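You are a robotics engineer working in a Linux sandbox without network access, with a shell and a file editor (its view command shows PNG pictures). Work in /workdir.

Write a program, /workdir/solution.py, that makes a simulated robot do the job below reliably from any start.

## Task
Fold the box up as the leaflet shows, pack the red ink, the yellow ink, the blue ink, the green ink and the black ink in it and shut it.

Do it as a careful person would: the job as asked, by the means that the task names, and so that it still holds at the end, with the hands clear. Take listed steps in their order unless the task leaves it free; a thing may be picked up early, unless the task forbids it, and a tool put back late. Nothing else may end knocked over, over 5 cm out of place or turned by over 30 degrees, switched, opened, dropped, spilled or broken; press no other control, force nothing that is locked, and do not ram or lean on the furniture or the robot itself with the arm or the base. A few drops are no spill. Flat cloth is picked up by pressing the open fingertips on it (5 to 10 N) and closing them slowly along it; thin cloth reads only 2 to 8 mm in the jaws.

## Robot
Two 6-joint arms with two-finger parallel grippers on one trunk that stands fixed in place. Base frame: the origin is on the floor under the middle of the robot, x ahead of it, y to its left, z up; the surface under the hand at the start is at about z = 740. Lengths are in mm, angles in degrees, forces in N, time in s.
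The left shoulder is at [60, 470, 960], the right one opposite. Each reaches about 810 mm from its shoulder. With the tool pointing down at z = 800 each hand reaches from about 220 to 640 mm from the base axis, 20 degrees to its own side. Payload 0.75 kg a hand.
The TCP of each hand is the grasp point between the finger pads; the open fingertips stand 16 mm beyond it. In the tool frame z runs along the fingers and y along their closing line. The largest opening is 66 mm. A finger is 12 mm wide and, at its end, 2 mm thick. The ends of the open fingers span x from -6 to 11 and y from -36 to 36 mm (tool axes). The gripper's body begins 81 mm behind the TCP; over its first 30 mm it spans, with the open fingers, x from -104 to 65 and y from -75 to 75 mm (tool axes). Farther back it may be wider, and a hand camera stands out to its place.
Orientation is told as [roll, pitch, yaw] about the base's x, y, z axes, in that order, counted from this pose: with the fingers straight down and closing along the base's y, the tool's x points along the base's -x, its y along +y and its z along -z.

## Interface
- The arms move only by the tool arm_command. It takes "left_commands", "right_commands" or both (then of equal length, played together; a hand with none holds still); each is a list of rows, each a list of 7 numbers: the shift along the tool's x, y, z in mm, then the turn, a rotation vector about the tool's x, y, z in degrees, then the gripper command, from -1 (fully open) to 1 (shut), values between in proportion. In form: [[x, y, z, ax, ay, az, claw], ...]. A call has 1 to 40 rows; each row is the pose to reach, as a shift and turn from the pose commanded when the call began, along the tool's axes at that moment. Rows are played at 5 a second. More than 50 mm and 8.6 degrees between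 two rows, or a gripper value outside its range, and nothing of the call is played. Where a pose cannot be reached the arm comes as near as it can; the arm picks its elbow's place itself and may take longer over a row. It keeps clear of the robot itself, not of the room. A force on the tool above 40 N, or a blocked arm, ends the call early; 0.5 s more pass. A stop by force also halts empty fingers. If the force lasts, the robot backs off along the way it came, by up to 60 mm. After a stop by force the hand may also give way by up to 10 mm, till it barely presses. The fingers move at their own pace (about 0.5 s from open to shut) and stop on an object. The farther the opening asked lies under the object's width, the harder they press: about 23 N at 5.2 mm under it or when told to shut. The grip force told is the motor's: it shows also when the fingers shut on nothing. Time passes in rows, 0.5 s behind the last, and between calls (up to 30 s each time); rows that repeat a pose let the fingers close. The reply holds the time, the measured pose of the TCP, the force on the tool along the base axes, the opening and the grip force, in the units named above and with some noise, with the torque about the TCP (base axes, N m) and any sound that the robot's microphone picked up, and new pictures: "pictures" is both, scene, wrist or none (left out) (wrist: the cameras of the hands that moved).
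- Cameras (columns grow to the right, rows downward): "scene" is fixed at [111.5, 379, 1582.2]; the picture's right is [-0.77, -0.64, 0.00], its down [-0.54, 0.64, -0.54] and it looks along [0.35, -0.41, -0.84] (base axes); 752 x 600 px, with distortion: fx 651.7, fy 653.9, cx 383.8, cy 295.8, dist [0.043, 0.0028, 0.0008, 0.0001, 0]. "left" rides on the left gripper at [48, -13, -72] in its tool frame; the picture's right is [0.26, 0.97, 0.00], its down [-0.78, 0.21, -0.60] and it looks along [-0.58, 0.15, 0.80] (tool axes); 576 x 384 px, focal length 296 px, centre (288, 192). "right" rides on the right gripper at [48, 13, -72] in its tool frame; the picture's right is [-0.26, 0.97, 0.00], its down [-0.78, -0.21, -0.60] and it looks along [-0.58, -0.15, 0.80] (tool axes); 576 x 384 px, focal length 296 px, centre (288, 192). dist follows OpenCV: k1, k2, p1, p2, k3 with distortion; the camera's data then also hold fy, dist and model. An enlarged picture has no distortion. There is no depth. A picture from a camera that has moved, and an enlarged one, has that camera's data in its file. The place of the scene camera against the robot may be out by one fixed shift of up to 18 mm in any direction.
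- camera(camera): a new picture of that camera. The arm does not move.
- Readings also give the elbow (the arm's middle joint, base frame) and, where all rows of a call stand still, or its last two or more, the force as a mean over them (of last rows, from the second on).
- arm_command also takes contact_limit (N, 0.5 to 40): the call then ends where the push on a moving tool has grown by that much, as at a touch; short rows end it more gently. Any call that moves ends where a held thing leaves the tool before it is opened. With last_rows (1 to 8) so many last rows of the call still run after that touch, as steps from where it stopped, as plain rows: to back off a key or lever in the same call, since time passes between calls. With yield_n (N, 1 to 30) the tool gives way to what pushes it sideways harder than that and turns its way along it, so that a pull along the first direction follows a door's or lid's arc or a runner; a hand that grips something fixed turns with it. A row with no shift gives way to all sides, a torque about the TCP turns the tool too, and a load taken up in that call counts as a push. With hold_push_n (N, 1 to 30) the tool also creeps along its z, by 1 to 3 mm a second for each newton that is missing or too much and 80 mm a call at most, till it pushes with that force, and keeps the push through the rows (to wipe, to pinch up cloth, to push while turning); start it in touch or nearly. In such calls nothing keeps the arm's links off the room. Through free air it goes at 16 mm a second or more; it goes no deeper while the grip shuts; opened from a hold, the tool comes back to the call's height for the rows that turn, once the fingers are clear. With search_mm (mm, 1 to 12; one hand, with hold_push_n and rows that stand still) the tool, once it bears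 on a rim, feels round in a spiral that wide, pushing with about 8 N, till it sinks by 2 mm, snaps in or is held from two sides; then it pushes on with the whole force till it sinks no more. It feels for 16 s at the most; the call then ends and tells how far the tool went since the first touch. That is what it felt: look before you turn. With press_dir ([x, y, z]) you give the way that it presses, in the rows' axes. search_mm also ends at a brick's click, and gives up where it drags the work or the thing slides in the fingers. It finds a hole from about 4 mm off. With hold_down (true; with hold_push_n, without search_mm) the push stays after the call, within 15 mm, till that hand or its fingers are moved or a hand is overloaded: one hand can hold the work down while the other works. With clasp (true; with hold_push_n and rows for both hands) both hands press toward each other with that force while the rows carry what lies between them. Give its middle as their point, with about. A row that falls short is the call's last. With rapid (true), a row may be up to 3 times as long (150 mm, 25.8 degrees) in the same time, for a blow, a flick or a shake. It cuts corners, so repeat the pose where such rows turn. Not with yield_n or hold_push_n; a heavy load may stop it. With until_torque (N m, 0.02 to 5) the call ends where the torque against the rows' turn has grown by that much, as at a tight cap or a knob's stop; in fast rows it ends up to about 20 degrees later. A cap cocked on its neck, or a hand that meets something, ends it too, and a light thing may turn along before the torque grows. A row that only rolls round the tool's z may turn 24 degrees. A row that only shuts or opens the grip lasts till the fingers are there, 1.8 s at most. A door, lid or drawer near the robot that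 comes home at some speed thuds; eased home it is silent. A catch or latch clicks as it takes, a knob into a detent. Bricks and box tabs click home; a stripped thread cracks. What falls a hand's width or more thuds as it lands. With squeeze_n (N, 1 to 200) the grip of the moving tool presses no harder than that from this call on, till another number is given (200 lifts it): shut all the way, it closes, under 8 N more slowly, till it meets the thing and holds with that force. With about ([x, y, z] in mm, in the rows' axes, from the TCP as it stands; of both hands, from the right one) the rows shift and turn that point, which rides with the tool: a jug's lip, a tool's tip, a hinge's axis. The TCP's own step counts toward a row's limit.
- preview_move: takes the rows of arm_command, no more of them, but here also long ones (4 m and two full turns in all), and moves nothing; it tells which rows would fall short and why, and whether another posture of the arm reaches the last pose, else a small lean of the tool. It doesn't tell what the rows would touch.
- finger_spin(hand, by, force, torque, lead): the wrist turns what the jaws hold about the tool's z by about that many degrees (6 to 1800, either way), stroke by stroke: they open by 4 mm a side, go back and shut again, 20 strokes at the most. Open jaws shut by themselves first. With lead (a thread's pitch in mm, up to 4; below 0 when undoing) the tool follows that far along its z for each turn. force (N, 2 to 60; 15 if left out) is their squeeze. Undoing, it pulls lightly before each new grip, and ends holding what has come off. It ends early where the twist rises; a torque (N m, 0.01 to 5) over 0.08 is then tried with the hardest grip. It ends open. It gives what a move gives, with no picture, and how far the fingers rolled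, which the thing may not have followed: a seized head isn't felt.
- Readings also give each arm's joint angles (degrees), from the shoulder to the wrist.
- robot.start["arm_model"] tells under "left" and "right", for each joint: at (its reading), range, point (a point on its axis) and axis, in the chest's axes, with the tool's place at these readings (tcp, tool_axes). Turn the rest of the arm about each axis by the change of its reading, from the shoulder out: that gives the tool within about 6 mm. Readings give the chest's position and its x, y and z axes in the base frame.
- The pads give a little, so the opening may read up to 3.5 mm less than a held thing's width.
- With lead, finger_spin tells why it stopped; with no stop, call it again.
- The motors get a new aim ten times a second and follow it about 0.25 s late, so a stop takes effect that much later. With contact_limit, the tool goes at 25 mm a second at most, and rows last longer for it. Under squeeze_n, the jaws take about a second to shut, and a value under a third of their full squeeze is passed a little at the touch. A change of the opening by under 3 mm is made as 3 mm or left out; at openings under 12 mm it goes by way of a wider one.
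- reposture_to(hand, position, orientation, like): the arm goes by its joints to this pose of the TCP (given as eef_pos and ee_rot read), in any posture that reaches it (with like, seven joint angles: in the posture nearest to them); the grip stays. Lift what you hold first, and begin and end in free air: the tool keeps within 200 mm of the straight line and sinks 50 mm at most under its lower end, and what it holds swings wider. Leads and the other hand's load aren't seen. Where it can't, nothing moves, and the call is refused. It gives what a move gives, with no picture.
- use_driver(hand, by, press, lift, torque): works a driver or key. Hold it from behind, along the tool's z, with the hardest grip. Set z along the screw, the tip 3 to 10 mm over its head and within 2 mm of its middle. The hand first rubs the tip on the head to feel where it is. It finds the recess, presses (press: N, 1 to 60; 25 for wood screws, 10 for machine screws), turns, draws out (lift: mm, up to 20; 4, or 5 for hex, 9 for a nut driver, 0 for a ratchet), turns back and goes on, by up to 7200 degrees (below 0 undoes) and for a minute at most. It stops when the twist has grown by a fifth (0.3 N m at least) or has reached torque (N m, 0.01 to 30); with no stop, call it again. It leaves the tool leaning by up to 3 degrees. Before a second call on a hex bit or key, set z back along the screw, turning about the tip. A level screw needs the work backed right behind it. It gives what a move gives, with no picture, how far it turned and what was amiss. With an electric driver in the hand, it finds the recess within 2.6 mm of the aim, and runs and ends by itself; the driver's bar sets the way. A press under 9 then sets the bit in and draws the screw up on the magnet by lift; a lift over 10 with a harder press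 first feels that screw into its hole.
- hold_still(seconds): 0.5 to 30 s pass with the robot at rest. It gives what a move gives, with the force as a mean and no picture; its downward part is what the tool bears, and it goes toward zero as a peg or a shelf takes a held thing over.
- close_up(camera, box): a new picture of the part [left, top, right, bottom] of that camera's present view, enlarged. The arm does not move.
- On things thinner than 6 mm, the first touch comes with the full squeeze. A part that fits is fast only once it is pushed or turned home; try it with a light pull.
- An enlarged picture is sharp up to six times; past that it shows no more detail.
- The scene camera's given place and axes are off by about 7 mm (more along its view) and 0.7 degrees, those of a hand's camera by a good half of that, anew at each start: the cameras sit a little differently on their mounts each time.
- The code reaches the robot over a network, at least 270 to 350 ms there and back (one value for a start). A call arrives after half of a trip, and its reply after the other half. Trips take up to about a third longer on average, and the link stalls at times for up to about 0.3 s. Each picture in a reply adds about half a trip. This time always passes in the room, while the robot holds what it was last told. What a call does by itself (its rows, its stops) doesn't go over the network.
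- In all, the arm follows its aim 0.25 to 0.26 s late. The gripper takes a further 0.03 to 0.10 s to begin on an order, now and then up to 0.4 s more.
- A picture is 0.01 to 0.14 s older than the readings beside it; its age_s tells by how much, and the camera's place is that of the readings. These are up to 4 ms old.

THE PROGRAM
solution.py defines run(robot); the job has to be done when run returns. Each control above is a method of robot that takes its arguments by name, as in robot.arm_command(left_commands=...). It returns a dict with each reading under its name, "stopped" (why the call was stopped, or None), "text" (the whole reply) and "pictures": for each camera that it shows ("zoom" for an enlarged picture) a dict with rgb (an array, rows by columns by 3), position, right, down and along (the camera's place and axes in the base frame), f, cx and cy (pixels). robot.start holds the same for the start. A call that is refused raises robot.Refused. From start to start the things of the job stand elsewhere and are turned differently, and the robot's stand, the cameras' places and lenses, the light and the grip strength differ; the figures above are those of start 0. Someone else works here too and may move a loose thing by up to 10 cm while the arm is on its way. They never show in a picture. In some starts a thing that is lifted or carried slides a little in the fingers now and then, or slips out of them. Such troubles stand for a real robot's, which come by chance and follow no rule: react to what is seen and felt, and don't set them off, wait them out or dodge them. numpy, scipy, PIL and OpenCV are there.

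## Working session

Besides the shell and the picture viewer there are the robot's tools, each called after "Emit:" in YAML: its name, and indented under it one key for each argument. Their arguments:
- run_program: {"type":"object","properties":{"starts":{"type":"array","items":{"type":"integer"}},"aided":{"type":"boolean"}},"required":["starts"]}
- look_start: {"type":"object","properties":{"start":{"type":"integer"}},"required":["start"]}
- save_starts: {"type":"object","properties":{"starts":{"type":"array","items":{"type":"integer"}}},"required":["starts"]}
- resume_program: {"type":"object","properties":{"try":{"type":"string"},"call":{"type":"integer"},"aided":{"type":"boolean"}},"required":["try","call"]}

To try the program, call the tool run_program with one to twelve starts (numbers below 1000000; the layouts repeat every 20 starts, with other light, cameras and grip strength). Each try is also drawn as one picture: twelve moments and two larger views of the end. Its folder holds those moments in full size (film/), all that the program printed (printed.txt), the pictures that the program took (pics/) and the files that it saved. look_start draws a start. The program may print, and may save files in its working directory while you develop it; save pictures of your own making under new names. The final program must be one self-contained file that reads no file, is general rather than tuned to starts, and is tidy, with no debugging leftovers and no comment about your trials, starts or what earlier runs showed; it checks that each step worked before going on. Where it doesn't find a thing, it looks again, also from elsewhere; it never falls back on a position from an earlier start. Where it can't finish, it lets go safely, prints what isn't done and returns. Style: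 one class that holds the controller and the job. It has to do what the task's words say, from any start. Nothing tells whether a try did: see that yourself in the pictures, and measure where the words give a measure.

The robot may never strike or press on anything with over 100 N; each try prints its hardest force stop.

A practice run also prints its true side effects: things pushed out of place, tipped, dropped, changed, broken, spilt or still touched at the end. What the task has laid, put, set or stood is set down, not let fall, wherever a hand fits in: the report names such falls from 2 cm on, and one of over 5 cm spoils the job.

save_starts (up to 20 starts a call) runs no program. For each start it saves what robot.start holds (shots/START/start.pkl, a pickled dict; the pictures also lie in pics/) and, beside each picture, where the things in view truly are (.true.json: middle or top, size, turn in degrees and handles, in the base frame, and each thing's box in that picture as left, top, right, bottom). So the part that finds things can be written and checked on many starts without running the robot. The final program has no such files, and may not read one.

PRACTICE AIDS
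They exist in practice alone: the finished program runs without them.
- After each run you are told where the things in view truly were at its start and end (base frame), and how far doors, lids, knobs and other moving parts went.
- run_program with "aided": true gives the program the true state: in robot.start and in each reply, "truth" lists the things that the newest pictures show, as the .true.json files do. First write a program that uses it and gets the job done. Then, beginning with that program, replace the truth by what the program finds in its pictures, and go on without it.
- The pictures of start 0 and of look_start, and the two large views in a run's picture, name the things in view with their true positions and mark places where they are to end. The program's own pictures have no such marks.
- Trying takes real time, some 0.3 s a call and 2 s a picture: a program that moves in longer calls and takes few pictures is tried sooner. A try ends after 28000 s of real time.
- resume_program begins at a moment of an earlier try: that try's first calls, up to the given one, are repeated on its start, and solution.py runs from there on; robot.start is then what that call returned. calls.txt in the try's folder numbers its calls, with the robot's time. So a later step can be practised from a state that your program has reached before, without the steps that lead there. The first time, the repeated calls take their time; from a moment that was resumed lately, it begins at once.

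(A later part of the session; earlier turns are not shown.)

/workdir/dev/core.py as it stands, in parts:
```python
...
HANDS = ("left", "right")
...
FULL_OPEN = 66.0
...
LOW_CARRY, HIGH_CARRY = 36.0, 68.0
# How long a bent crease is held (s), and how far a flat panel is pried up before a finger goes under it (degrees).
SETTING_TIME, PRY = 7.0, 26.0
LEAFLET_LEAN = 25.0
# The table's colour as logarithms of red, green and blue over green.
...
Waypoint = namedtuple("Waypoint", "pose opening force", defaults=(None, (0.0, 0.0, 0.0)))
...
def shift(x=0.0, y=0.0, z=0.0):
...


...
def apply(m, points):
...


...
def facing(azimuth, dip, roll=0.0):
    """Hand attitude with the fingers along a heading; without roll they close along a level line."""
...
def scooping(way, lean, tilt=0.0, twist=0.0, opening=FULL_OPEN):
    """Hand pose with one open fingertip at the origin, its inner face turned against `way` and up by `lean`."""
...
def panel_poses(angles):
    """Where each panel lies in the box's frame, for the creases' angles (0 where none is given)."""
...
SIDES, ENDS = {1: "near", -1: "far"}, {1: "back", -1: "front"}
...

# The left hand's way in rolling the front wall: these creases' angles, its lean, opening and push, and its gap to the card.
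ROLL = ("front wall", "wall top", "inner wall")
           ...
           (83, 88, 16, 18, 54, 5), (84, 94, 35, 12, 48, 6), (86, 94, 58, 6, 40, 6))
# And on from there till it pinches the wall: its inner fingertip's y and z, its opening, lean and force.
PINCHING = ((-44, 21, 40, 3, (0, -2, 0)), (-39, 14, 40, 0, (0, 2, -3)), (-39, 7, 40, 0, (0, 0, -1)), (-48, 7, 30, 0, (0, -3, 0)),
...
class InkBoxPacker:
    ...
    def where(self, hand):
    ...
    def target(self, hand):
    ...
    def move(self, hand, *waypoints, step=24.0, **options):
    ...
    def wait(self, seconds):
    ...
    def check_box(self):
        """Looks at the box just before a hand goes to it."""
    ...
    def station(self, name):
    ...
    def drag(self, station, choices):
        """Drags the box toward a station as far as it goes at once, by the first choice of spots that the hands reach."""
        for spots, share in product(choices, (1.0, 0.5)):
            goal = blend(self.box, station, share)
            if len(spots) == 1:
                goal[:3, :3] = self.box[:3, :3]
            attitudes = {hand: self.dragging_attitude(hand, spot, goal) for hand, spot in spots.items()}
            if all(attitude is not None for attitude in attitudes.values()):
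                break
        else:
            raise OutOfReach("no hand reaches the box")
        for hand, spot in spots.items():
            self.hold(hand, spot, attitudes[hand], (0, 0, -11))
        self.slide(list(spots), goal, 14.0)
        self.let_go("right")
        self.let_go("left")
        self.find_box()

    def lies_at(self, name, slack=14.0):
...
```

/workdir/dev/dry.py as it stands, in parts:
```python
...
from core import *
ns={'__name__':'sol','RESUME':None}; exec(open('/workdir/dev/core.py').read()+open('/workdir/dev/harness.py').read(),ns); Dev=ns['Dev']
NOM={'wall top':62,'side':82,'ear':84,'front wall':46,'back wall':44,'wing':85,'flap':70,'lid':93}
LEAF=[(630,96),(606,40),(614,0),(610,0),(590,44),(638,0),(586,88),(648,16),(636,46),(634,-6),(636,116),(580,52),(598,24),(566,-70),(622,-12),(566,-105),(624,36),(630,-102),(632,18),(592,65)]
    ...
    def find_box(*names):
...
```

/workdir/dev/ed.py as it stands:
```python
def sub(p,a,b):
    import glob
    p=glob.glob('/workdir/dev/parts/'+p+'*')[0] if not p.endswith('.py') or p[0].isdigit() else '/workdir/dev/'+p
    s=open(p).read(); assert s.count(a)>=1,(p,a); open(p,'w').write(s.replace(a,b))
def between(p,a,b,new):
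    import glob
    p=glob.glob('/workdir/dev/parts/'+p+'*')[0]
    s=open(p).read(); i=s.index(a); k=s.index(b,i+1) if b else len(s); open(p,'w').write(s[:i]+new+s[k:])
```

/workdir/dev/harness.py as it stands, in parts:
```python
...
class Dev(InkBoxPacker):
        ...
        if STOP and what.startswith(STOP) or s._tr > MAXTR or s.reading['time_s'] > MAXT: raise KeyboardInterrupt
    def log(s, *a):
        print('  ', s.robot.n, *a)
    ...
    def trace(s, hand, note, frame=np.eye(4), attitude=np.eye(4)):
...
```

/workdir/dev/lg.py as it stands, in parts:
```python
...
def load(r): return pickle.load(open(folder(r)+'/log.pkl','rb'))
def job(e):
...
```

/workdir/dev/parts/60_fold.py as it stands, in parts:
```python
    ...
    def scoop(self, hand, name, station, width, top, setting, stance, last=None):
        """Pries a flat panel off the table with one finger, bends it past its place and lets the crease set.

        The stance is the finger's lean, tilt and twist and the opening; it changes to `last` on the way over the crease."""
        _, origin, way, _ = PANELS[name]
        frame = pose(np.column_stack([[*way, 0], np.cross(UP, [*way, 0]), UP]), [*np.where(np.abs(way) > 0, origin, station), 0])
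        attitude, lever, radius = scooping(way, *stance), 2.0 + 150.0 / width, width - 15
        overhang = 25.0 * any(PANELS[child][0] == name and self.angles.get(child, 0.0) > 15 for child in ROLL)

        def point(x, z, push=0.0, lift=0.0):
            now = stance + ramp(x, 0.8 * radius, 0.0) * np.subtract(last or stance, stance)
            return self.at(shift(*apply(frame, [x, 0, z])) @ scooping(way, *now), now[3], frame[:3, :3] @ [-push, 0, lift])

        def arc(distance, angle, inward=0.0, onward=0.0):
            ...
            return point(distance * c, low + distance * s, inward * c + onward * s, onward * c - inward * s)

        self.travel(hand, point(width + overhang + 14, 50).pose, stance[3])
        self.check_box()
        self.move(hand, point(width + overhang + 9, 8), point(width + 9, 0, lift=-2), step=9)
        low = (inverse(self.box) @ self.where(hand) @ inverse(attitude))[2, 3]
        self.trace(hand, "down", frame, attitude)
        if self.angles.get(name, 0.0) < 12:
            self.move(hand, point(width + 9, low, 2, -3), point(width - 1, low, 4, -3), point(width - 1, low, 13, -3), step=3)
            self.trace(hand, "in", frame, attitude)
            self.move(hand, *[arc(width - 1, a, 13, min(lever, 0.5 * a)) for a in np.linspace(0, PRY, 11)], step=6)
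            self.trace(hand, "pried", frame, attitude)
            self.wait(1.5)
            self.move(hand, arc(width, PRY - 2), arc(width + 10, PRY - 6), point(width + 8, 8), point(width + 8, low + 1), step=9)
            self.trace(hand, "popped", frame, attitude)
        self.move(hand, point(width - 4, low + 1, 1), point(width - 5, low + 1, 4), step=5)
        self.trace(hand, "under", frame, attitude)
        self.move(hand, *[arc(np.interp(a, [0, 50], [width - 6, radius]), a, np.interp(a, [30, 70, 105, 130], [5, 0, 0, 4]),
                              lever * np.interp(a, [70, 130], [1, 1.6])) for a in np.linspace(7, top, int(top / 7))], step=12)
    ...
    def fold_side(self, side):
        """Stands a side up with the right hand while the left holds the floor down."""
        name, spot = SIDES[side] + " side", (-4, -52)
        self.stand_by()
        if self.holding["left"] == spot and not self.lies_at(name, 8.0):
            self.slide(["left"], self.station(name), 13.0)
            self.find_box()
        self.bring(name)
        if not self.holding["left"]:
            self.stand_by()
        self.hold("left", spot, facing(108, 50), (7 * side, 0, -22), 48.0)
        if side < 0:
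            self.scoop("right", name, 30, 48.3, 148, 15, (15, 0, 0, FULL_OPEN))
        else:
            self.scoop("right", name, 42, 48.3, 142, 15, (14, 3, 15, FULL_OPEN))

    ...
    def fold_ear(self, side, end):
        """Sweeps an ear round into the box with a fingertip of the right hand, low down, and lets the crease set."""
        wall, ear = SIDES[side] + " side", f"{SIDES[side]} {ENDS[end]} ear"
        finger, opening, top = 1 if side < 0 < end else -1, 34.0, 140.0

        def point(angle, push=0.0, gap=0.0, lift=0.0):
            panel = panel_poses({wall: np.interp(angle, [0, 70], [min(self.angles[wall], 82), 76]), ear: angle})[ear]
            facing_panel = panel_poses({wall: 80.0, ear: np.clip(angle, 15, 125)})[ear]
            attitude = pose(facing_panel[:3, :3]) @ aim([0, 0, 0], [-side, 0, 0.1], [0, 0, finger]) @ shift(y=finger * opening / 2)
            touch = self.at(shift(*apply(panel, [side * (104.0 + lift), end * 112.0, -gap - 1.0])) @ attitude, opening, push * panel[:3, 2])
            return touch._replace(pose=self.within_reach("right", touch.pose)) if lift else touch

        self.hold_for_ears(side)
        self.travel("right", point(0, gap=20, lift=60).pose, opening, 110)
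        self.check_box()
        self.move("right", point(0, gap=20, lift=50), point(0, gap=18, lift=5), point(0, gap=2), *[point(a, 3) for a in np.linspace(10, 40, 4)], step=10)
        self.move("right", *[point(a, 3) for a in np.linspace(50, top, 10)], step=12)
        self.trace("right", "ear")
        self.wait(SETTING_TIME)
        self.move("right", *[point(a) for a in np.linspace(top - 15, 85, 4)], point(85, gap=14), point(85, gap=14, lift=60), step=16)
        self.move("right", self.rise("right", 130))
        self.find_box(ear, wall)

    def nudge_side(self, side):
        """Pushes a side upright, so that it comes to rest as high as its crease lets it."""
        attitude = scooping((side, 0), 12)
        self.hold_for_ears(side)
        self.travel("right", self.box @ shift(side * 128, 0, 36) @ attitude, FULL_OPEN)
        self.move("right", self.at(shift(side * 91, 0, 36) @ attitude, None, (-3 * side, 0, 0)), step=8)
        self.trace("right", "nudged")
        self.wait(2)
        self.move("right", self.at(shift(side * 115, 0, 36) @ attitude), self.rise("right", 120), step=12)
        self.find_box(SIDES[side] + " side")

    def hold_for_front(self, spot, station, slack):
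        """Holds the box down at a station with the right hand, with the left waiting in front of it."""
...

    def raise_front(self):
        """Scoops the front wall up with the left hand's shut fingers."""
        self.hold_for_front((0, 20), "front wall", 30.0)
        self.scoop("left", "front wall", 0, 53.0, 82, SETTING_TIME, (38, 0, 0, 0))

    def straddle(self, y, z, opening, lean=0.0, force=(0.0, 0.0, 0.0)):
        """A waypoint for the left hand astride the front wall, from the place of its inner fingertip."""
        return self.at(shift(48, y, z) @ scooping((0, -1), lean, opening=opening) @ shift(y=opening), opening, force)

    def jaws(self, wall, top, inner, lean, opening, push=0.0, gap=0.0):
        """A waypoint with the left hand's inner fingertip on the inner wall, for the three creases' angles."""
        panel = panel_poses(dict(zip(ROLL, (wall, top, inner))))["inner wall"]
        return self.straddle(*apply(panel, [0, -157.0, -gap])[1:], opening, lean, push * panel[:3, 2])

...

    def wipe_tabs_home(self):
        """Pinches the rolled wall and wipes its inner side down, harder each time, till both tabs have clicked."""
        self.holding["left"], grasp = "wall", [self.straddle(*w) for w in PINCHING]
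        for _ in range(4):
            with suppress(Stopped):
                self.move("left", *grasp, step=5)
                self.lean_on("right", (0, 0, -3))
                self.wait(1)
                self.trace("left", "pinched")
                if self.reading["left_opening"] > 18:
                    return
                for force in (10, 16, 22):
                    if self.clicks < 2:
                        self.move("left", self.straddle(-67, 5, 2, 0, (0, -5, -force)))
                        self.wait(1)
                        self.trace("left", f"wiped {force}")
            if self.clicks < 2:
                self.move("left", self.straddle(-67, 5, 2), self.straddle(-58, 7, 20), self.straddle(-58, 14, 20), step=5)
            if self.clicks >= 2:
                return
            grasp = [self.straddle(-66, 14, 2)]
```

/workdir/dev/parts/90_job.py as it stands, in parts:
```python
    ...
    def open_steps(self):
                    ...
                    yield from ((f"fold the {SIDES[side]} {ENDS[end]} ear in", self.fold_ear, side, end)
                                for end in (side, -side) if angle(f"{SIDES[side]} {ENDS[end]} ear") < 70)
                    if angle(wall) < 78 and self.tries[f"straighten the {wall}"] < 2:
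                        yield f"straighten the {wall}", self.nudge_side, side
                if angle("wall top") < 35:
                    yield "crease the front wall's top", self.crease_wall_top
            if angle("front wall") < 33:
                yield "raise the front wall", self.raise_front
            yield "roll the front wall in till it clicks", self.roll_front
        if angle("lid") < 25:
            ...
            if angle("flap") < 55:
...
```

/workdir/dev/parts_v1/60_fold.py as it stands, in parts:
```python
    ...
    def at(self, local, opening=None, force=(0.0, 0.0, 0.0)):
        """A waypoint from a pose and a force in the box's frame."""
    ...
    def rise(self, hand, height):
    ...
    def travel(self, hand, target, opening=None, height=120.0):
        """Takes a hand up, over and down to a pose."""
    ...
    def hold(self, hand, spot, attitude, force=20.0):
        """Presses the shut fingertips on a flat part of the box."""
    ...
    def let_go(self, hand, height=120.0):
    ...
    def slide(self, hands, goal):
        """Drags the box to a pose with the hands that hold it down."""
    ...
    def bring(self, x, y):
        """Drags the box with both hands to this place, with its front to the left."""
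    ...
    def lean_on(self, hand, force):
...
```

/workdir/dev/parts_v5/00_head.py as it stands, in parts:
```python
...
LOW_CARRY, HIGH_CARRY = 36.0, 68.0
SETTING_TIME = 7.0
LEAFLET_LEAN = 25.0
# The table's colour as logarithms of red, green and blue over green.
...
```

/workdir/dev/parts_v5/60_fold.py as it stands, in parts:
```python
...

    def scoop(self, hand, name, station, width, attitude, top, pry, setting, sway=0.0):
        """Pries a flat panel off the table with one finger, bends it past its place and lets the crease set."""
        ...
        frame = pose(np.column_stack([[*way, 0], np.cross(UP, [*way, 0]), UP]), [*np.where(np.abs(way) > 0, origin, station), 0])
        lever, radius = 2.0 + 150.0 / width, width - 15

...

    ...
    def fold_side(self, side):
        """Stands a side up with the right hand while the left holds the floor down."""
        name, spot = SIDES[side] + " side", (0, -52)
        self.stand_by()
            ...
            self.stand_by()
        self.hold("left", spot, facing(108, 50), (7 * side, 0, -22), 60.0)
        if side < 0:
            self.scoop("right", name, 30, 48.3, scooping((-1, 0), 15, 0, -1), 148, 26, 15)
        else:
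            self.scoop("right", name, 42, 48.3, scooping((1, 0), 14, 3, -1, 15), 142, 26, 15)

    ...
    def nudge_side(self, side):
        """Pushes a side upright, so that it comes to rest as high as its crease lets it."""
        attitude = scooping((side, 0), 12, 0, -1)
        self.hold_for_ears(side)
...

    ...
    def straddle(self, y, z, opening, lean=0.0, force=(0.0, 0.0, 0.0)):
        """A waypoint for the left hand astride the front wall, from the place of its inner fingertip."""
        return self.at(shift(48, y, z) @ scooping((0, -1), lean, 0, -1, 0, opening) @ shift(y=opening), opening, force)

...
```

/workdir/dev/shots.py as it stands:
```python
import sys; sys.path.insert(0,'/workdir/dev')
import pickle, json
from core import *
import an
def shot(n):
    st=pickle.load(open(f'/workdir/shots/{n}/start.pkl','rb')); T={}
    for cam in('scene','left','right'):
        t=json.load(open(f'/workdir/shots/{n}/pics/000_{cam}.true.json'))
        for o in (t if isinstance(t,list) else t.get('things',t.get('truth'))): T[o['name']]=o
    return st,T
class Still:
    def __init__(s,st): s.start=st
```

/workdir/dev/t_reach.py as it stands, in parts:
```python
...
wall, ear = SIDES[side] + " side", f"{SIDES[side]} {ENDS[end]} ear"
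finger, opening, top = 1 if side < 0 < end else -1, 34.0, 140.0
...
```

```bash
cd /workdir/dev; cp parts_v5/60_fold.py parts/; cp parts_v5/90_job.py parts/; cat > e1.py <<'EOF'
from ed import *
sub('00','# How long a bent crease is held (s), and how far a flat panel is pried up before a finger goes under it (degrees).\nSETTING_TIME, PRY = 7.0, 26.0\n','SETTING_TIME = 7.0\n')
sub('60','scooping((-1, 0), 15, 0, -1), 148, 26, 15)','scooping((-1, 0), 15), 148, (26, 13), 15)')
sub('60','scooping((1, 0), 14, 3, -1, 15), 142, 26, 15)','scooping((1, 0), 14, 3, 15), 142, (26, 13), 15)')
sub('60','scooping((side, 0), 12, 0, -1)','scooping((side, 0), 12)')
sub('60','scooping((0, -1), lean, 0, -1, 0, opening)','scooping((0, -1), lean, opening=opening)')
sub('60','name, spot = SIDES[side] + " side", (0, -52)','name, spot = SIDES[side] + " side", (-4, -52)')
sub('60','(7 * side, 0, -22), 60.0)','(7 * side, 0, -22), 48.0)')
sub('60','attitude, top, pry, setting, sway=0.0):','attitude, top, prying, setting, sway=0.0):')
sub('60','''lets the crease set."""
        _, origin''','''lets the crease set.

        `prying` tells how far the panel is lifted by its edge before the finger goes under it, and the push on that edge."""
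        _, origin''')
sub('60','lever, radius = 2.0 + 150.0 / width, width - 15','lever, radius, (pry, push) = 2.0 + 150.0 / width, width - 15, prying')
sub('60','point(width - 1, low, 13, -3), step=3)','point(width - 1, low, push, -3), step=3)')
sub('60','arc(width - 1, a, 13, min','arc(width - 1, a, push, min')
between('60','    def raise_front(','    def straddle(','''    def hold_for_front(self, station):
        """Holds the floor down with the right hand, at a station, with the left waiting in front of the box."""
        if self.holding["right"] != (0, 20):
            self.travel("left", self.box @ shift(0, -200, 150) @ facing(90, 60), FULL_OPEN)
        self.hold("right", (0, 20), facing(270, 48, 90), (0, 0, -12))
        if not self.lies_at(station, 20.0):
            self.slide(["right"], self.station(station))

    def raise_front(self):
        """Scoops the front wall up with the left hand."""
        if self.angles.get("front wall", 0.0) < 5:
            self.bring("front wall")
        self.hold_for_front("front wall")
        self.lean_on("right", (0, -4, -18))
        self.scoop("left", "front wall", 0, 101.7, scooping((0, -1), 17), 88, (34, self.vary(6, 8, 10)), SETTING_TIME, 18)

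''')
between('60','    def jaws(','    def wipe_tabs_home(','''    def jaws(self, wall, top, inner, lean, opening, push=0.0, gap=0.0, along=30.0):
        """A waypoint with the left hand's inner fingertip on the inner wall, for the three creases' angles."""
        panel = panel_poses(dict(zip(ROLL, (wall, top, inner))))["inner wall"]
        return self.straddle(*apply(panel, [0, -127.0 - along, -gap])[1:], opening, lean, push * panel[:3, 2])

    def meet_inner_wall(self, lean, opening, along):
        """Brings the left hand's inner fingertip up to the inner wall, as that stands now."""
        angles = [self.angles.get(name, 0.0) for name in ROLL]
        self.travel("left", shift(y=20) @ self.jaws(*angles, lean, opening, 0, 20, along).pose, opening, 140)
        self.check_box()
        self.move("left", self.jaws(*[self.angles.get(name, 0.0) for name in ROLL], lean, opening, 0, 7, along), step=8)

    def crease_wall_top(self):
        """Bends the front wall at its top. One finger of the right hand holds the floor down, and the other backs the wall."""
        if not self.lies_at("roll", 20.0):
            self.hold_for_front("roll")
        self.hold("right", (0, -65), facing(270, 38, 90) @ shift(y=18), (0, -5, -20), 36.0)
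        self.meet_inner_wall(42, 30, 24)
        self.move("left", *[self.jaws(*w) for w in BENDING if w[1] > self.angles.get("wall top", 0.0)], step=6)
        self.trace("left", "bent")
        self.wait(SETTING_TIME)
        self.move("left", self.jaws(55, 30, 5, 34, 30, 0, 4, 22), self.jaws(44, 25, 5, 34, 30, 0, 20), self.rise("left", 130), step=10)
        self.angles.update({"wall top": 32.0, "inner wall": 4.0})
        self.find_box("wall top")

    def roll_front(self):
        """Rolls the front wall over the ears between the left hand's fingers and wipes it down till its tabs click."""
        self.hold_for_front("roll")
        self.lean_on("right", (0, -4, -18))
        way = [w for w in ROLLING if sum(w[:3]) > sum(self.angles.get(name, 0.0) for name in ROLL) + 8 or w[0] > 82]
        self.meet_inner_wall(*way[0][3:5], 30)
        self.move("left", *[self.jaws(*w) for w in way], step=6)
        self.trace("left", "rolled")
        attitude, self.holding["right"] = facing(275, 48, 90), (0, 62)
        self.move("right", self.target("right"), *[self.at(shift(0, y, z) @ attitude) for y, z in ((40, 15), (62, 12), (62, 5))],
                  self.at(shift(0, 62, 5) @ attitude, None, (0, 0, -9)), step=10)
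        self.wipe_tabs_home()
        self.let_go("left")
        self.let_go("right")
        self.find_box(*ROLL[:1 if self.clicks else 3])
        if self.angles["front wall"] < 80:
            self.clicks, self.set_creases = 0, set()

''')
between('05',"# The left hand's way in rolling","# And on from there",'''# The left hand's ways in bending and rolling the front wall: these creases' angles, its lean, opening and push,
# its gap to the card, and how far along the inner wall it bears.
ROLL = ("front wall", "wall top", "inner wall")
BENDING = ((54, 3, 2, 42, 30, 1, 4, 22), (60, 11, 7, 40, 30, 6, 3, 20), (60, 26, 10, 38, 30, 8, 3, 19), (60, 42, 12, 36, 30, 8, 3, 19),
           (60, 60, 14, 34, 30, 8, 2, 19))
ROLLING = ((56, 40, 7, 30, 38, 1, 3), (64, 52, 10, 28, 42, 2, 3), (68, 66, 12, 25, 48, 4, 2), (73, 80, 13, 22, 54, 5, 1),
           (81, 90, 16, 18, 54, 5), (84, 94, 35, 12, 48, 6), (86, 94, 58, 6, 40, 6))
''')
sub('90','''            yield "roll the front wall in till''','''            if angle("wall top") + angle("inner wall") < 24 and self.tries["crease the front wall's top"] < 3:
                yield "crease the front wall's top", self.crease_wall_top
            yield "roll the front wall in till''')
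sub('dry.py',"'wall top':62","'wall top':32")
sub('harness.py',"    def log(s, *a):","""    def vary(s, *options):
        v = options[int(abs(s.shoulder['left'][0] * 1000) + sum(p[0] for p in s.inks.values()) / 3) % len(options)]; print('   vary', v); return v
    def log(s, *a):""")
EOF
python e1.py; python build.py; python dry.py [4,17] u=raise\ the\ back
```

```text
# 4 time 762 [] []
    fold the near front ear in hands=16[56,-92,23]
    crease the front wall's top hands=1[0,-76,120] lpots=17[48,-166,36]
# 17 time 808 [] []
    cal rdq=13[83,63,106]
    fold the near front ear in hands=16[56,-92,23]
    crease the front wall's top hands=1[0,-76,120] lpots=18[48,-159,38]
```

```bash
cd /workdir/dev; cat > e1.py <<'EOF'
from ed import *
between('60','    def hold_for_front(','    def raise_front(','''    def wait_in_front(self):
        self.travel("left", self.box @ shift(0, -200, 150) @ facing(90, 60), FULL_OPEN)

    def hold_for_front(self, station):
        """Holds the floor down with the right hand, at a station."""
        if self.holding["right"] != (0, 20):
            self.wait_in_front()
        self.hold("right", (0, 20), facing(270, 48, 90), (0, 0, -12))
        if not self.lies_at(station, 20.0):
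            self.slide(["right"], self.station(station))

''')
between('60','    def meet_inner_wall(','    def crease_wall_top(','''    def meet_inner_wall(self, lean, opening):
        """Brings the left hand's inner fingertip up to the inner wall, as that stands now."""
        near = lambda: self.jaws(*[self.angles.get(name, 0.0) for name in ROLL], lean, opening, 0, 8, 28)
        self.travel("left", shift(y=30) @ near().pose, opening, 140)
        self.check_box()
        self.move("left", near(), step=8)

''')
sub('60','self.meet_inner_wall(42, 30, 24)','self.meet_inner_wall(42, 16)')
sub('60','self.meet_inner_wall(*way[0][3:5], 30)','self.meet_inner_wall(*way[0][3:5])')
sub('60','''        self.hold("right", (0, -65)''','''        self.wait_in_front()
        self.hold("right", (0, -65)''')
sub('60','self.jaws(55, 30, 5, 34, 30, 0, 4, 22), self.jaws(44, 25, 5, 34, 30, 0, 20)','self.jaws(55, 30, 5, 34, 16, 0, 4, 22), self.jaws(44, 25, 5, 34, 16, 0, 20)')
between('05','BENDING = ','ROLLING = ','''BENDING = ((54, 3, 2, 42, 16, 1, 4, 22), (60, 11, 7, 40, 16, 6, 3, 20), (60, 26, 10, 38, 16, 8, 3, 19), (60, 42, 12, 36, 16, 8, 3, 19),
           (60, 60, 14, 34, 16, 8, 2, 19))
''')
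EOF
python e1.py; python build.py; python dry.py [4,17] u=raise\ the\ back; grep -n "def trace" -A6 harness.py | head -3
```

```text
# 4 time 768 [] []
    fold the near front ear in hands=16[56,-92,23]
# 17 time 813 [] []
    cal rdq=13[83,63,106]
    fold the near front ear in hands=16[56,-92,23]
52:    def trace(s, hand, note, frame=np.eye(4), attitude=np.eye(4)):
53-        if s.dry: return
54-        aided = 'box' in s.robot.truth
```

```bash
cd /workdir/dev; python lg.py 53_39 95 100 | cut -c1-220; python lg.py 53_39 443 448 | cut -c1-220
```

```text
96 arm_ | [ 37 -302  71] aim[ 34 -303  75] F[ 2 -1 2] op66/0 | [-1 19 26] aim[ 0 20 25] F[-2 -2 3] op0/26
97 arm_ | [ 37 -302  71] aim[ 34 -303  75] F[ 2 -1 2] op66/0 | [-1 20 8] aim[ 0 20 5] F[-2 2 23] op0/26
98 arm_ | [ 37 -302  71] aim[ 34 -303  75] F[ 2 -0 2] op66/0 | [-1 20 8] aim[ 0 20 5] F[-1 4 24] op0/25
99 arm_ | [ 38 -303  70] aim[ 34 -303  75] F[ 6 -2 -1] op66/0 | [ 5 15 9] aim[ 68 -19  5] F[4 3 2] op0/1
100 arm_ | [ 37 -302  70] aim[ 38 -303  70] F[-3 -0 -0] op66/0 | [ 5 15 9] aim[ 5 15 9] F[3 4 1] op0/0
444 arm_ | [ -0 -141  6] aim[  0 -140  5] F[-1 0 18] op0/26 | [ -1 132 26] aim[ 0 130 25] F[-0 0 4] op0/24
445 arm_ | [ -1 -141  6] aim[  0 -140  5] F[-0 0 16] op0/26 | [ 0 132  8] aim[ 0 130  5] F[ 4 5 30] op0/24
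446 arm_ | [ -1 -141  6] aim[  0 -140  5] F[-0 0 17] op0/26 | [ -0 132  8] aim[ 0 130  5] F[ 7 4 30] op0/25
447 arm_ | [ -0 -141  8] aim[ 10 -162  5] F[ 7 -10  2] op0/26 | [ 0 131  9] aim[ 15 111  5] F[ 1 -1 2] op0/0
448 arm_ | [ -4 -136  18] aim[ -0 -141  8] F[-2 0 -5] op0/26 | [ 0 131  9] aim[ 0 131  9] F[ 2 -1 2] op0/0
```

```bash
cd /workdir/dev; sed -n 1,40p lg.py | cut -c1-220
```

```text
import sys,glob,pickle; sys.path.insert(0,'/workdir/dev')
from core import *
import shots
np.set_printoptions(precision=0,suppress=True,linewidth=200)
def folder(r): 
    a,b=r.split('_'); return glob.glob(f'/workdir/runs/{int(a):03d}_start{b}')[0]
def load(r): return pickle.load(open(folder(r)+'/log.pkl','rb'))
def job(e):
    j=InkBoxPacker.__new__(InkBoxPacker); j.__dict__.update(pickle.loads(e['state'])); j.reading=e; return j
def show(r,a,b):
    for e in load(r)[0]:
        if a<=e['n']<=b and 'state' in e and 'left_eef_pos' in e and e['call'] not in('camera','close_up'):
            j=job(e); s=f"{e['n']} {e['call'][:4]}"
            for h in HANDS: s+=f" | {(inverse(j.box)@j.where(h))[:3,3]} aim{(inverse(j.box)@j.target(h))[:3,3]} F{j.box[:3,:3].T@e[h+'_force']} op{e[h+'_opening']:.0f}/{e[h+'_finger_force']:.0f}"
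            print(s.replace('. ',' ').replace('.]',']').replace('  ',' '))
def pics(r): return sorted(glob.glob(folder(r)+'/pics/*.png'))
def sheet(files,cols=3,w=560,out='/workdir/v.png'):
    ims=[cv2.imread(f) if isinstance(f,str) else f for f in files]; ims=[cv2.resize(i,(w,int(i.shape[0]*w/i.shape[1])),interpolation=cv2.INTER_AREA) for i in ims]; h=max(i.shape[0] for i in ims)
    ims=[cv2.copyMakeBorder(i,0,h-i.shape[0],0,0,0) for i in ims]
    for i,f in zip(ims,files):
        if isinstance(f,str): cv2.putText(i,f.split('/')[-1][:-4],(5,18),0,.6,(0,0,255),2)
    ims+=[0*ims[0]]*(-len(ims)%cols); cv2.imwrite(out,np.vstack([np.hstack(ims[i:i+cols]) for i in range(0,len(ims),cols)]))
def picmap(r):
    P=[f for f in pics(r) if not f.split('/')[-1].startswith('000')]; m={}
    for e in load(r)[0][1:]:
        for c,p in e['pictures'].items(): m[e['n']]=P[p['index']]
    return m
if __name__=='__main__':
    if sys.argv[1]=='p': m=picmap(sys.argv[2]); sheet([m[n] for n in m if any(a<=n<=b for a,b in eval(sys.argv[3]))],int(sys.argv[4]) if len(sys.argv)>4 else 3,int(sys.argv[5]) if len(sys.argv)>5 else 480)
    else: show(sys.argv[1],int(sys.argv[2]),int(sys.argv[3]))
```

```bash
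cd /workdir/dev; cat > t1.py <<'EOF'
from lg import *
for d in sorted(glob.glob('/workdir/runs/053_*')):
    r='53_'+d.split('start')[1]; out={'left':[],'right':[]}; prev={h:0 for h in HANDS}; mx={h:(0,0) for h in HANDS}
    for e in load(r)[0]:
        if 'state' not in e or e['call']!='arm_command': continue
        j=job(e)
        for h in HANDS:
            f=j.force[h][2]; F=np.linalg.norm(e[h+'_force'])
            if F>mx[h][0]: mx[h]=(round(F),e['n'],e['tag'][:18])
            if isinstance(j.holding[h],tuple) and f<-5 and prev[h]>-1: out[h].append(f"{(j.where(h)-j.target(h))[2,3]:.0f}:{e[h+'_force'][2]+f:.0f}")
            prev[h]=f
    print(r,'L',' '.join(out['left'][:8]),'| R',' '.join(out['right'][:8]),mx['left'],mx['right'])
EOF
python t1.py
```

```text
53_21 L 1:9 2:4 -2:3 1:4 -1:4 1:8 | R 2:9 3:9 2:12 0:3 (34, 121, 'stand the near sid') (28, 102, 'stand the far side')
53_23 L 1:5 2:3 -2:4 1:6 -2:6 1:6 | R 3:12 2:14 2:16 -0:3 -1:5 -0:-2 -0:3 -1:7 (39, 538, 'roll the front wal') (29, 119, 'stand the far side')
53_24 L 1:5 1:8 1:6 -1:3 1:6 -2:1 1:5 | R 2:12 2:11 2:13 2:11 -1:3 (36, 116, 'stand the near sid') (26, 98, 'stand the far side')
53_25 L 1:5 3:2 1:6 2:6 -2:6 1:6 -2:6 1:5 | R 1:8 1:8 1:4 1:8 1:11 1:6 -1:3 -1:4 (39, 576, 'roll the front wal') (28, 503, 'roll the front wal')
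53_27 L 1:6 2:8 2:6 2:5 2:4 2:6 3:3 2:5 | R 2:8 2:8 2:9 2:11 2:9 2:11 2:10 2:6 (40, 573, 'roll the front wal') (25, 194, 'stand the far side')
53_29 L -0:6 -0:6 0:3 -0:5 1:2 -3:4 -0:7 -2:3 | R -1:4 -0:4 -0:7 -0:5 -1:5 -0:8 -0:7 -0:6 (37, 616, 'roll the front wal') (26, 213, 'stand the far side')
53_30 L 1:7 2:6 1:6 -1:6 1:5 -2:6 1:7 | R 0:7 1:3 0:9 0:6 -2:4 (34, 138, 'stand the near sid') (23, 120, 'stand the far side')
53_33 L 2:6 3:9 -0:6 3:5 -1:5 2:7 | R -1:-1 -1:4 -1:5 -2:5 (33, 151, 'stand the near sid') (24, 133, 'stand the far side')
53_35 L 2:5 4:6 3:9 4:4 0:5 3:7 -1:4 3:8 | R 2:5 1:8 1:6 1:10 -1:2 (36, 439, 'roll the front wal') (32, 135, 'stand the far side')
53_36 L 2:6 2:7 -0:6 2:7 -1:6 2:8 | R 3:8 3:11 2:13 -0:5 -0:7 (32, 415, 'roll the front wal') (26, 322, 'raise the front wa')
53_37 L 4:4 2:9 2:7 0:7 2:7 -1:4 1:5 0:6 | R 1:9 1:8 1:9 1:12 1:7 1:8 -1:1 -1:3 (32, 201, 'stand the near sid') (32, 1333, 'shut the lid')
53_39 L 1:6 1:7 1:6 2:2 -1:6 1:5 -1:4 1:5 | R 3:12 3:12 2:15 3:14 3:11 4:13 3:19 3:16 (34, 261, 'stand the near sid') (32, 287, 'stand the near sid')
```

```bash
cd /workdir/dev; cat > e1.py <<'EOF'
from ed import *
sub('50','''            self.hold(hand, spot, attitudes[hand], (0, 0, -11))
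''','''            self.hold(hand, spot, attitudes[hand], (0, 0, -11))
            too_deep = np.clip((self.where(hand) - self.target(hand))[2, 3] - 1.0, 0.0, 4.0)
            self.move(hand, Waypoint(shift(z=too_deep) @ self.target(hand), None, self.force[hand]))
''')
sub('60','''        self.move("left", *[self.jaws(*w) for w in way], step=6)
''','''        self.move("left", *[self.jaws(*w) for w in way[:-3]], step=6)
        self.trace("left", "half")
        self.move("left", *[self.jaws(*w) for w in way[-3:]], step=6)
''')
EOF
python e1.py; cat > x1.py <<'EOF'
STOP="raise the back"; MAXTR=2; MAXT=1200
_begin=Dev.begin
def begin(s,what):
    _begin(s,what)
    if what.startswith('roll') and s.tries[what]>1: raise KeyboardInterrupt
Dev.begin=begin
EOF
python build.py x1.py; python dry.py [4] u=raise\ the\ back
```

```text
# 4 time 775 [] []
    fold the near front ear in hands=16[56,-92,23]
```

Emit:
run_program:
  starts: [41,43,45,47,49,52,54,57]
  aided: true

```text
start 41: the program ran to its end; ended at 961 s after 496 calls; force stops 0; side effects: none; picture: runs/055_start41/film.png
truly, at the start (base frame, mm): box middle [423.0, -106.0, 741.0], turned 172.0 degrees; red ink middle [642.0, 124.0, 750.0], turned 53.0 degrees; box inside top [423.0, -108.0, 743.0], turned 172.0 degrees; yellow ink middle [303.0, 217.0, 750.0], turned -44.0 degrees; blue ink middle [568.0, 130.0, 750.0], turned -56.0 degrees; green ink middle [318.0, 143.0, 750.0], turned 23.0 degrees; black ink middle [478.0, 125.0, 750.0], turned 89.0 degrees; box right side middle [308.0, -90.0, 741.0], turned to 0.0 degrees (shut 90.0, open 0.0); box right back ear middle [295.0, -185.0, 741.0], turned to 0.0 degrees (shut 90.0, open 0.0); box back wall middle [410.0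, -201.0, 741.0], turned to -0.0 degrees (shut 90.0, open 0.0); box right front ear middle [322.0, 6.0, 741.0], turned to -0.0 degrees (shut 90.0, open 0.0); box front wall middle [436.0, -12.0, 741.0], turned to -0.0 degrees (shut 90.0, open 0.0); box right lid wing middle [293.0, -279.0, 741.0], turned to 0.0 degrees (shut 90.0, open 0.0); box wall top middle [440.0, 16.0, 741.0], turned to -0.0 degrees (shut 90.0, open 0.0); box lid middle [397.0, -291.0, 741.0], turned to -0.0 degrees (shut 90.0, open 0.0); box inner wall middle [444.0, 42.0, 741.0], turned to 0.0 degrees (shut 90.0, open 0.0)
truly, at the end (base frame, mm): box middle [344.0, -130.0, 742.0], turned 178.0 degrees; red ink middle [642.0, 124.0, 750.0], turned 53.0 degrees; box inside top [344.0, -132.0, 743.0], turned 178.0 degrees; yellow ink middle [303.0, 217.0, 750.0], turned -44.0 degrees; blue ink middle [568.0, 130.0, 750.0], turned -56.0 degrees; green ink middle [318.0, 143.0, 750.0], turned 23.0 degrees; black ink middle [478.0, 125.0, 750.0], turned 89.0 degrees; box inner wall middle [347.0, -14.0, 802.0], turned to 6.6 degrees (shut 90.0, open 0.0); box wall top middle [347.0, -20.0, 776.0], turned to 31.0 degrees (shut 90.0, open 0.0); box front wall middle [347.0, -40.0, 757.0], turned to 40.0 degrees (shut 90.0, open 0.0); box right front ear middle [279.0, -56.0, 771.0], turned to 83.2 degrees (shut 90.0, open 0.0); box left front ear middle [412.0, -61.0, 769.0], turned to 85.2 degrees (shut 90.0, open 0.0); box lid middle [339.0, -316.0, 742.0], turned to 0.1 degrees (shut 90.0, open 0.0); box lid flap middle [337.0, -402.0, 742.0], turned to 1.1 degrees (shut 90.0, open 0.0); box left back ear middle [411.0, -203.0, 769.0], turned to 82.7 degrees (shut 90.0, open 0.0); box right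 back ear middle [273.0, -200.0, 770.0], turned to 81.8 degrees (shut 90.0, open 0.0)
truly, parts that move: box right side turns from 90 (shut) to 0 (open) degrees: 0 at the start, 0 to 135.1 on the way, 79.2 at the end; box right back ear turns from 90 (shut) to 0 (open) degrees: 0 at the start, -1.6 to 140.2 on the way, 81.8 at the end; box back wall turns from 90 (shut) to 0 (open) degrees: -0 at the start, -0.8 to 0.1 on the way, -0.1 at the end; box right front ear turns from 90 (shut) to 0 (open) degrees: -0 at the start, -1.6 to 142.4 on the way, 83.2 at the end; box front wall turns from 90 (shut) to 0 (open) degrees: -0 at the start, -0.1 to 77.4 on the way, 40 at the end; box right lid wing turns from 90 (shut) to 0 (open) degrees: 0 at the start, 0 to 0.6 on the way, 0.5 at the end; box wall top turns from 90 (shut) to 0 (open) degrees: -0 at the start, -0.3 to 57.7 on the way, 31 at the end; box lid turns from 90 (shut) to 0 (open) degrees: -0 at the start, -0 to 0.1 on the way, 0.1 at the end
)  | 
   289 nudged [59 -3 45] F [8 6 4] ns=92 d(0 1 -1) 
   294 see q0.95 (427 -177 180) ns:80 e(-1 -1 1)  | ns=81
== 294 t585 fold the far back ear in
   304 see q0.94 (427 -178 180)  e(-1 -1 1)  | 
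   313 see q0.94 (427 -177 180)  e(-1 -2 1)  | 
   327 see q0.89 (360 -205 182)  e(-1 0 1)  | 
   335 see q0.88 (360 -205 182)  e(-1 0 1)  | 
   343 see q0.93 (360 -205 182)  e(-1 1 1)  | 
   345 ear [-77  21  24] F [10  6  3] fbe=140 d(1 -1 -1) op34/0
   351 see q0.97 (360 -206 182) fbe:83 fs:70 e(-1 1 1)  | fbe=83
== 351 t683 straighten the far side
   355 nudged [-60  -2  42] F [-12  -6  -5] fs=92 d(1 -1 -1) 
   360 see q0.93 (360 -206 182) fs:82 e(-1 2 1)  | fs=83
== 360 t701 raise the front wall
   370 see q0.93 (360 -206 182)  e(-1 0 1)  | 
   379 see q0.96 (360 -206 181)  e(-1 -1 0)  | 
   392 see q0.90 (348 -189 180)  e(-0 -0 1)  | 
   399 see q0.91 (349 -189 180)  e(-1 1 1)  | 
   vary 6
   408 see q0.94 (349 -189 180)  e(-1 0 1)  | 
   409 down [109   3   1] F [3 1 8]  d(1 -0 -1) 
   410 in [100   2   1] F [14  4  8]  d(1 -0 -1) 
   411 pried [79  6 59] F [11  5  0]  d(2 -0 -1) 
   413 popped [109   1   4] F [-2 -1  3]  d(2 -0 -1) 
   414 under [100   2   1] F [20  8  7]  d(2 -0 -1) 
   415 top [ 1  4 90] F [16  9  1] wt=8 d(1 -0 -1) 
   421 see q0.96 (349 -190 180) fw:5 e(-1 1 1) fw+5 | iw=4
== 421 t813 raise the front wall
   vary 6
   428 see q0.94 (349 -190 180)  e(-0 1 1)  | 
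   429 down [109   2   1] F [0 0 9]  d(0 -1 -1) 
   430 in [97  4  1] F [16  7  3]  d(0 -1 -1) 
   431 pried [76  6 62] F [13  7  0]  d(0 -1 -1) 
   433 popped [108   2   3] F [-2 -1  3]  d(0 -1 -1) 
   434 under [96  2  3] F [17  9  4]  d(0 -1 -1) 
   435 top [ 2  0 89] F [17  8  2] fw=76 wt=20 iw=13 d(0 -1 -1) 
   441 see q0.89 (349 -189 180) fw:52 e(-1 1 1) fw+9 wt-11 | fw=43 wt=11 iw=7
== 441 t855 crease the front wall's top
   452 see q0.83 (342 -100 179)  e(0 0 1)  | fw=39
   460 see q0.87 (342 -99 179)  e(0 1 1)  | 
   462 bent [ 50 -86  60] F [  4 -11   6] fw=60 wt=54 iw=18 d(-0 -1 -1) op16/0
   467 see q0.89 (342 -99 179) wt:33 e(-0 0 1)  | fw=43 wt=32 iw=7
== 467 t908 roll the front wall in till it clicks
   476 see q0.85 (348 -127 180)  e(-0 -0 2)  | fw=40
Trying to roll the front wall in till it clicks: the box has moved
== 476 t922 find the box again
   494 see q0.84 (347 -127 179) fw:40 wt:33 iw:4 ns:78 nfe:83 nbe:81 fs:82 ffe:85 fbe:81 e(0 -0 1)  | 
   496 inks yellow[301 221]e5 green[318 147]e4
== 496 t956 roll the front wall in till it clicks
END t956 496

start 43: the program ran to its end; ended at 952 s after 484 calls; force stops 0; side effects: none; picture: runs/055_start43/film.png
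truly, at the start (base frame, mm): box middle [431.0, -184.0, 741.0], turned -163.0 degrees; red ink middle [371.0, 75.0, 750.0], turned 139.0 degrees; box inside top [432.0, -185.0, 743.0], turned -163.0 degrees; yellow ink middle [386.0, 175.0, 750.0], turned -137.0 degrees; blue ink middle [466.0, 150.0, 750.0], turned -139.0 degrees; green ink middle [492.0, 45.0, 750.0], turned -49.0 degrees; black ink middle [607.0, 145.0, 750.0], turned 89.0 degrees; box right side middle [321.0, -218.0, 741.0], turned to 0.0 degrees (shut 90.0, open 0.0); box right front ear middle [292.0, -124.0, 741.0], turned to -0.0 degrees (shut 90.0, open 0.0); box front wall middle [403.0, -92.0, 741.0], turned to -0.0 degrees (shut 90.0, open 0.0); box wall top middle [395.0, -66.0, 741.0], turned to -0.0 degrees (shut 90.0, open 0.0); box right back ear middle [349.0, -309.0, 741.0], turned to 0.0 degrees (shut 90.0, open 0.0); box inner wall middle [387.0, -40.0, 741.0], turned to 0.0 degrees (shut 90.0, open 0.0); box back wall middle [459.0, -275.0, 741.0], turned to -0.0 degrees (shut 90.0, open 0.0); box left front ear middle [513.0, -57.0, 741.0], turned to -0.0 degrees (shut 90.0, open 0.0); box left side middle [542.0, -150.0, 741.0], turned to 0.0 degrees (shut 90.0, open 0.0)
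truly, at the end (base frame, mm): box middle [350.0, -176.0, 742.0], turned -179.0 degrees; red ink middle [371.0, 75.0, 750.0], turned 139.0 degrees; box inside top [350.0, -178.0, 743.0], turned -179.0 degrees; yellow ink middle [386.0, 175.0, 750.0], turned -137.0 degrees; blue ink middle [466.0, 150.0, 750.0], turned -139.0 degrees; green ink middle [490.0, 58.0, 750.0], turned -48.0 degrees; black ink middle [607.0, 145.0, 750.0], turned 89.0 degrees; box inner wall middle [348.0, -55.0, 798.0], turned to 6.4 degrees (shut 90.0, open 0.0); box left back ear middle [420.0, -246.0, 769.0], turned to 82.8 degrees (shut 90.0, open 0.0); box right back ear middle [282.0, -248.0, 770.0], turned to 83.1 degrees (shut 90.0, open 0.0); box back wall middle [351.0, -272.0, 742.0], turned to -0.1 degrees (shut 90.0, open 0.0); box wall top middle [348.0, -64.0, 773.0], turned to 29.5 degrees (shut 90.0, open 0.0); box lid middle [353.0, -362.0, 741.0], turned to 0.1 degrees (shut 90.0, open 0.0); box left side middle [445.0, -174.0, 765.0], turned to 81.3 degrees (shut 90.0, open 0.0); box right side middle [254.0, -177.0, 765.0], turned to 80.0 degrees (shut 90.0, open 0.0); box left lid wing middle [458.0, -363.0, 742.0], turned to 0.5 degrees (shut 90.0, open 0.0)
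truly, parts that move: box right side turns from 90 (shut) to 0 (open) degrees: 0 at the start, 0 to 136.7 on the way, 80 at the end; box right front ear turns from 90 (shut) to 0 (open) degrees: -0 at the start, -4.6 to 141.2 on the way, 82.7 at the end; box front wall turns from 90 (shut) to 0 (open) degrees: -0 at the start, -0.1 to 69.7 on the way, 35.7 at the end; box wall top turns from 90 (shut) to 0 (open) degrees: -0 at the start, -0.3 to 55.4 on the way, 29.5 at the end; box right back ear turns from 90 (shut) to 0 (open) degrees: 0 at the start, -4.5 to 142 on the way, 83.1 at the end; box inner wall turns from 90 (shut) to 0 (open) degrees: 0 at the start, 0 to 15.8 on the way, 6.4 at the end; box back wall turns from 90 (shut) to 0 (open) degrees: -0 at the start, -0.5 to 0.2 on the way, -0.1 at the end; box left front ear turns from 90 (shut) to 0 (open) degrees: -0 at the start, -5.4 to 143.6 on the way, 83.8 at the end
204 181)  e(0 -0 -1)  | 
   316 ear [-78 -21  23] F [-3 -4 -1] ffe=142 fs=65 d(-0 0 1) op34/0
   322 see q0.94 (361 -204 181) ffe:84 fs:69 e(1 -0 -1)  | ffe=85 fs=70
== 322 t626 fold the far back ear in
   328 see q0.95 (361 -203 181)  e(1 -1 -1)  | 
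   330 ear [-75  24  21] F [10  7  3] fs=66 fbe=139 d(-1 1 1) op34/0
   336 see q0.98 (361 -204 181) fbe:84 fs:67 e(1 0 -1)  | fbe=84
== 336 t660 straighten the far side
   340 nudged [-60   1  44] F [-13  -6  -2] fs=91 d(-1 -0 1) 
   345 see q0.93 (361 -204 181) fs:82 e(1 0 -1)  | fs=82
== 345 t677 raise the front wall
   354 see q0.95 (361 -204 181)  e(1 -1 -1)  | 
   363 see q0.96 (361 -206 181)  e(0 -0 -1)  | 
   377 see q0.91 (348 -188 180)  e(1 -1 -1)  | 
   384 see q0.95 (348 -188 180)  e(0 -0 -1)  | 
   vary 6
   393 see q0.97 (348 -188 180)  e(0 -1 -1)  | 
   394 down [111   0   1] F [ 4  2 12]  d(-0 1 1) 
   395 in [102  -1   1] F [20 10  6]  d(-0 1 1) 
   396 pried [78  2 65] F [15  9  0]  d(-0 1 1) 
   398 popped [110  -2   2] F [-2 -2  4]  d(-0 1 1) 
   399 under [102  -1   1] F [24 11  7]  d(-0 1 1) 
   400 top [ 4  4 87] F [16 10 -1] wt=16 d(-1 2 1) 
   406 VISION q0.97 (349 -189 180) fw:11 e(1 0 -1) fw+9 wt-16 | iw=4
== 406 t792 raise the front wall
   vary 6
   413 VISION q0.97 (348 -190 180)  e(2 1 -1) wt-16 | 
   414 down [112   1   1] F [13  7 12]  d(-2 -1 1) 
   415 in [97  3  1] F [13  8  4]  d(-2 -1 1) 
   416 pried [77  3 64] F [14  8  0] fw=3 d(-2 -1 1) 
   418 popped [108  -1   2] F [-3 -1  2]  d(-2 -1 1) 
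   419 under [94  2  3] F [14  8  2]  d(-2 -1 1) 
   420 top [ 1  1 88] F [17  9  1] fw=69 wt=35 iw=13 d(-2 -1 1) 
   426 VISION q0.90 (348 -188 180) fw:52 e(0 -1 -1) fw+13 wt-19 | fw=38 wt=19 iw=6
== 426 t835 crease the front wall's top
   438 VISION q0.79 (341 -99 181)  e(-0 -1 -0) fw+13 wt-18 | fw=35
   446 VISION q0.90 (341 -98 181)  e(1 -1 -0) fw+14 wt-18 | 
   448 bent [ 48 -89  59] F [  5 -13   6] fw=63 wt=52 iw=16 d(-1 -0 0) op16/0
   453 VISION q0.93 (342 -97 181) wt:17 e(-0 -1 -0) wt-13 | fw=39 wt=30 iw=7
== 453 t891 roll the front wall in till it clicks
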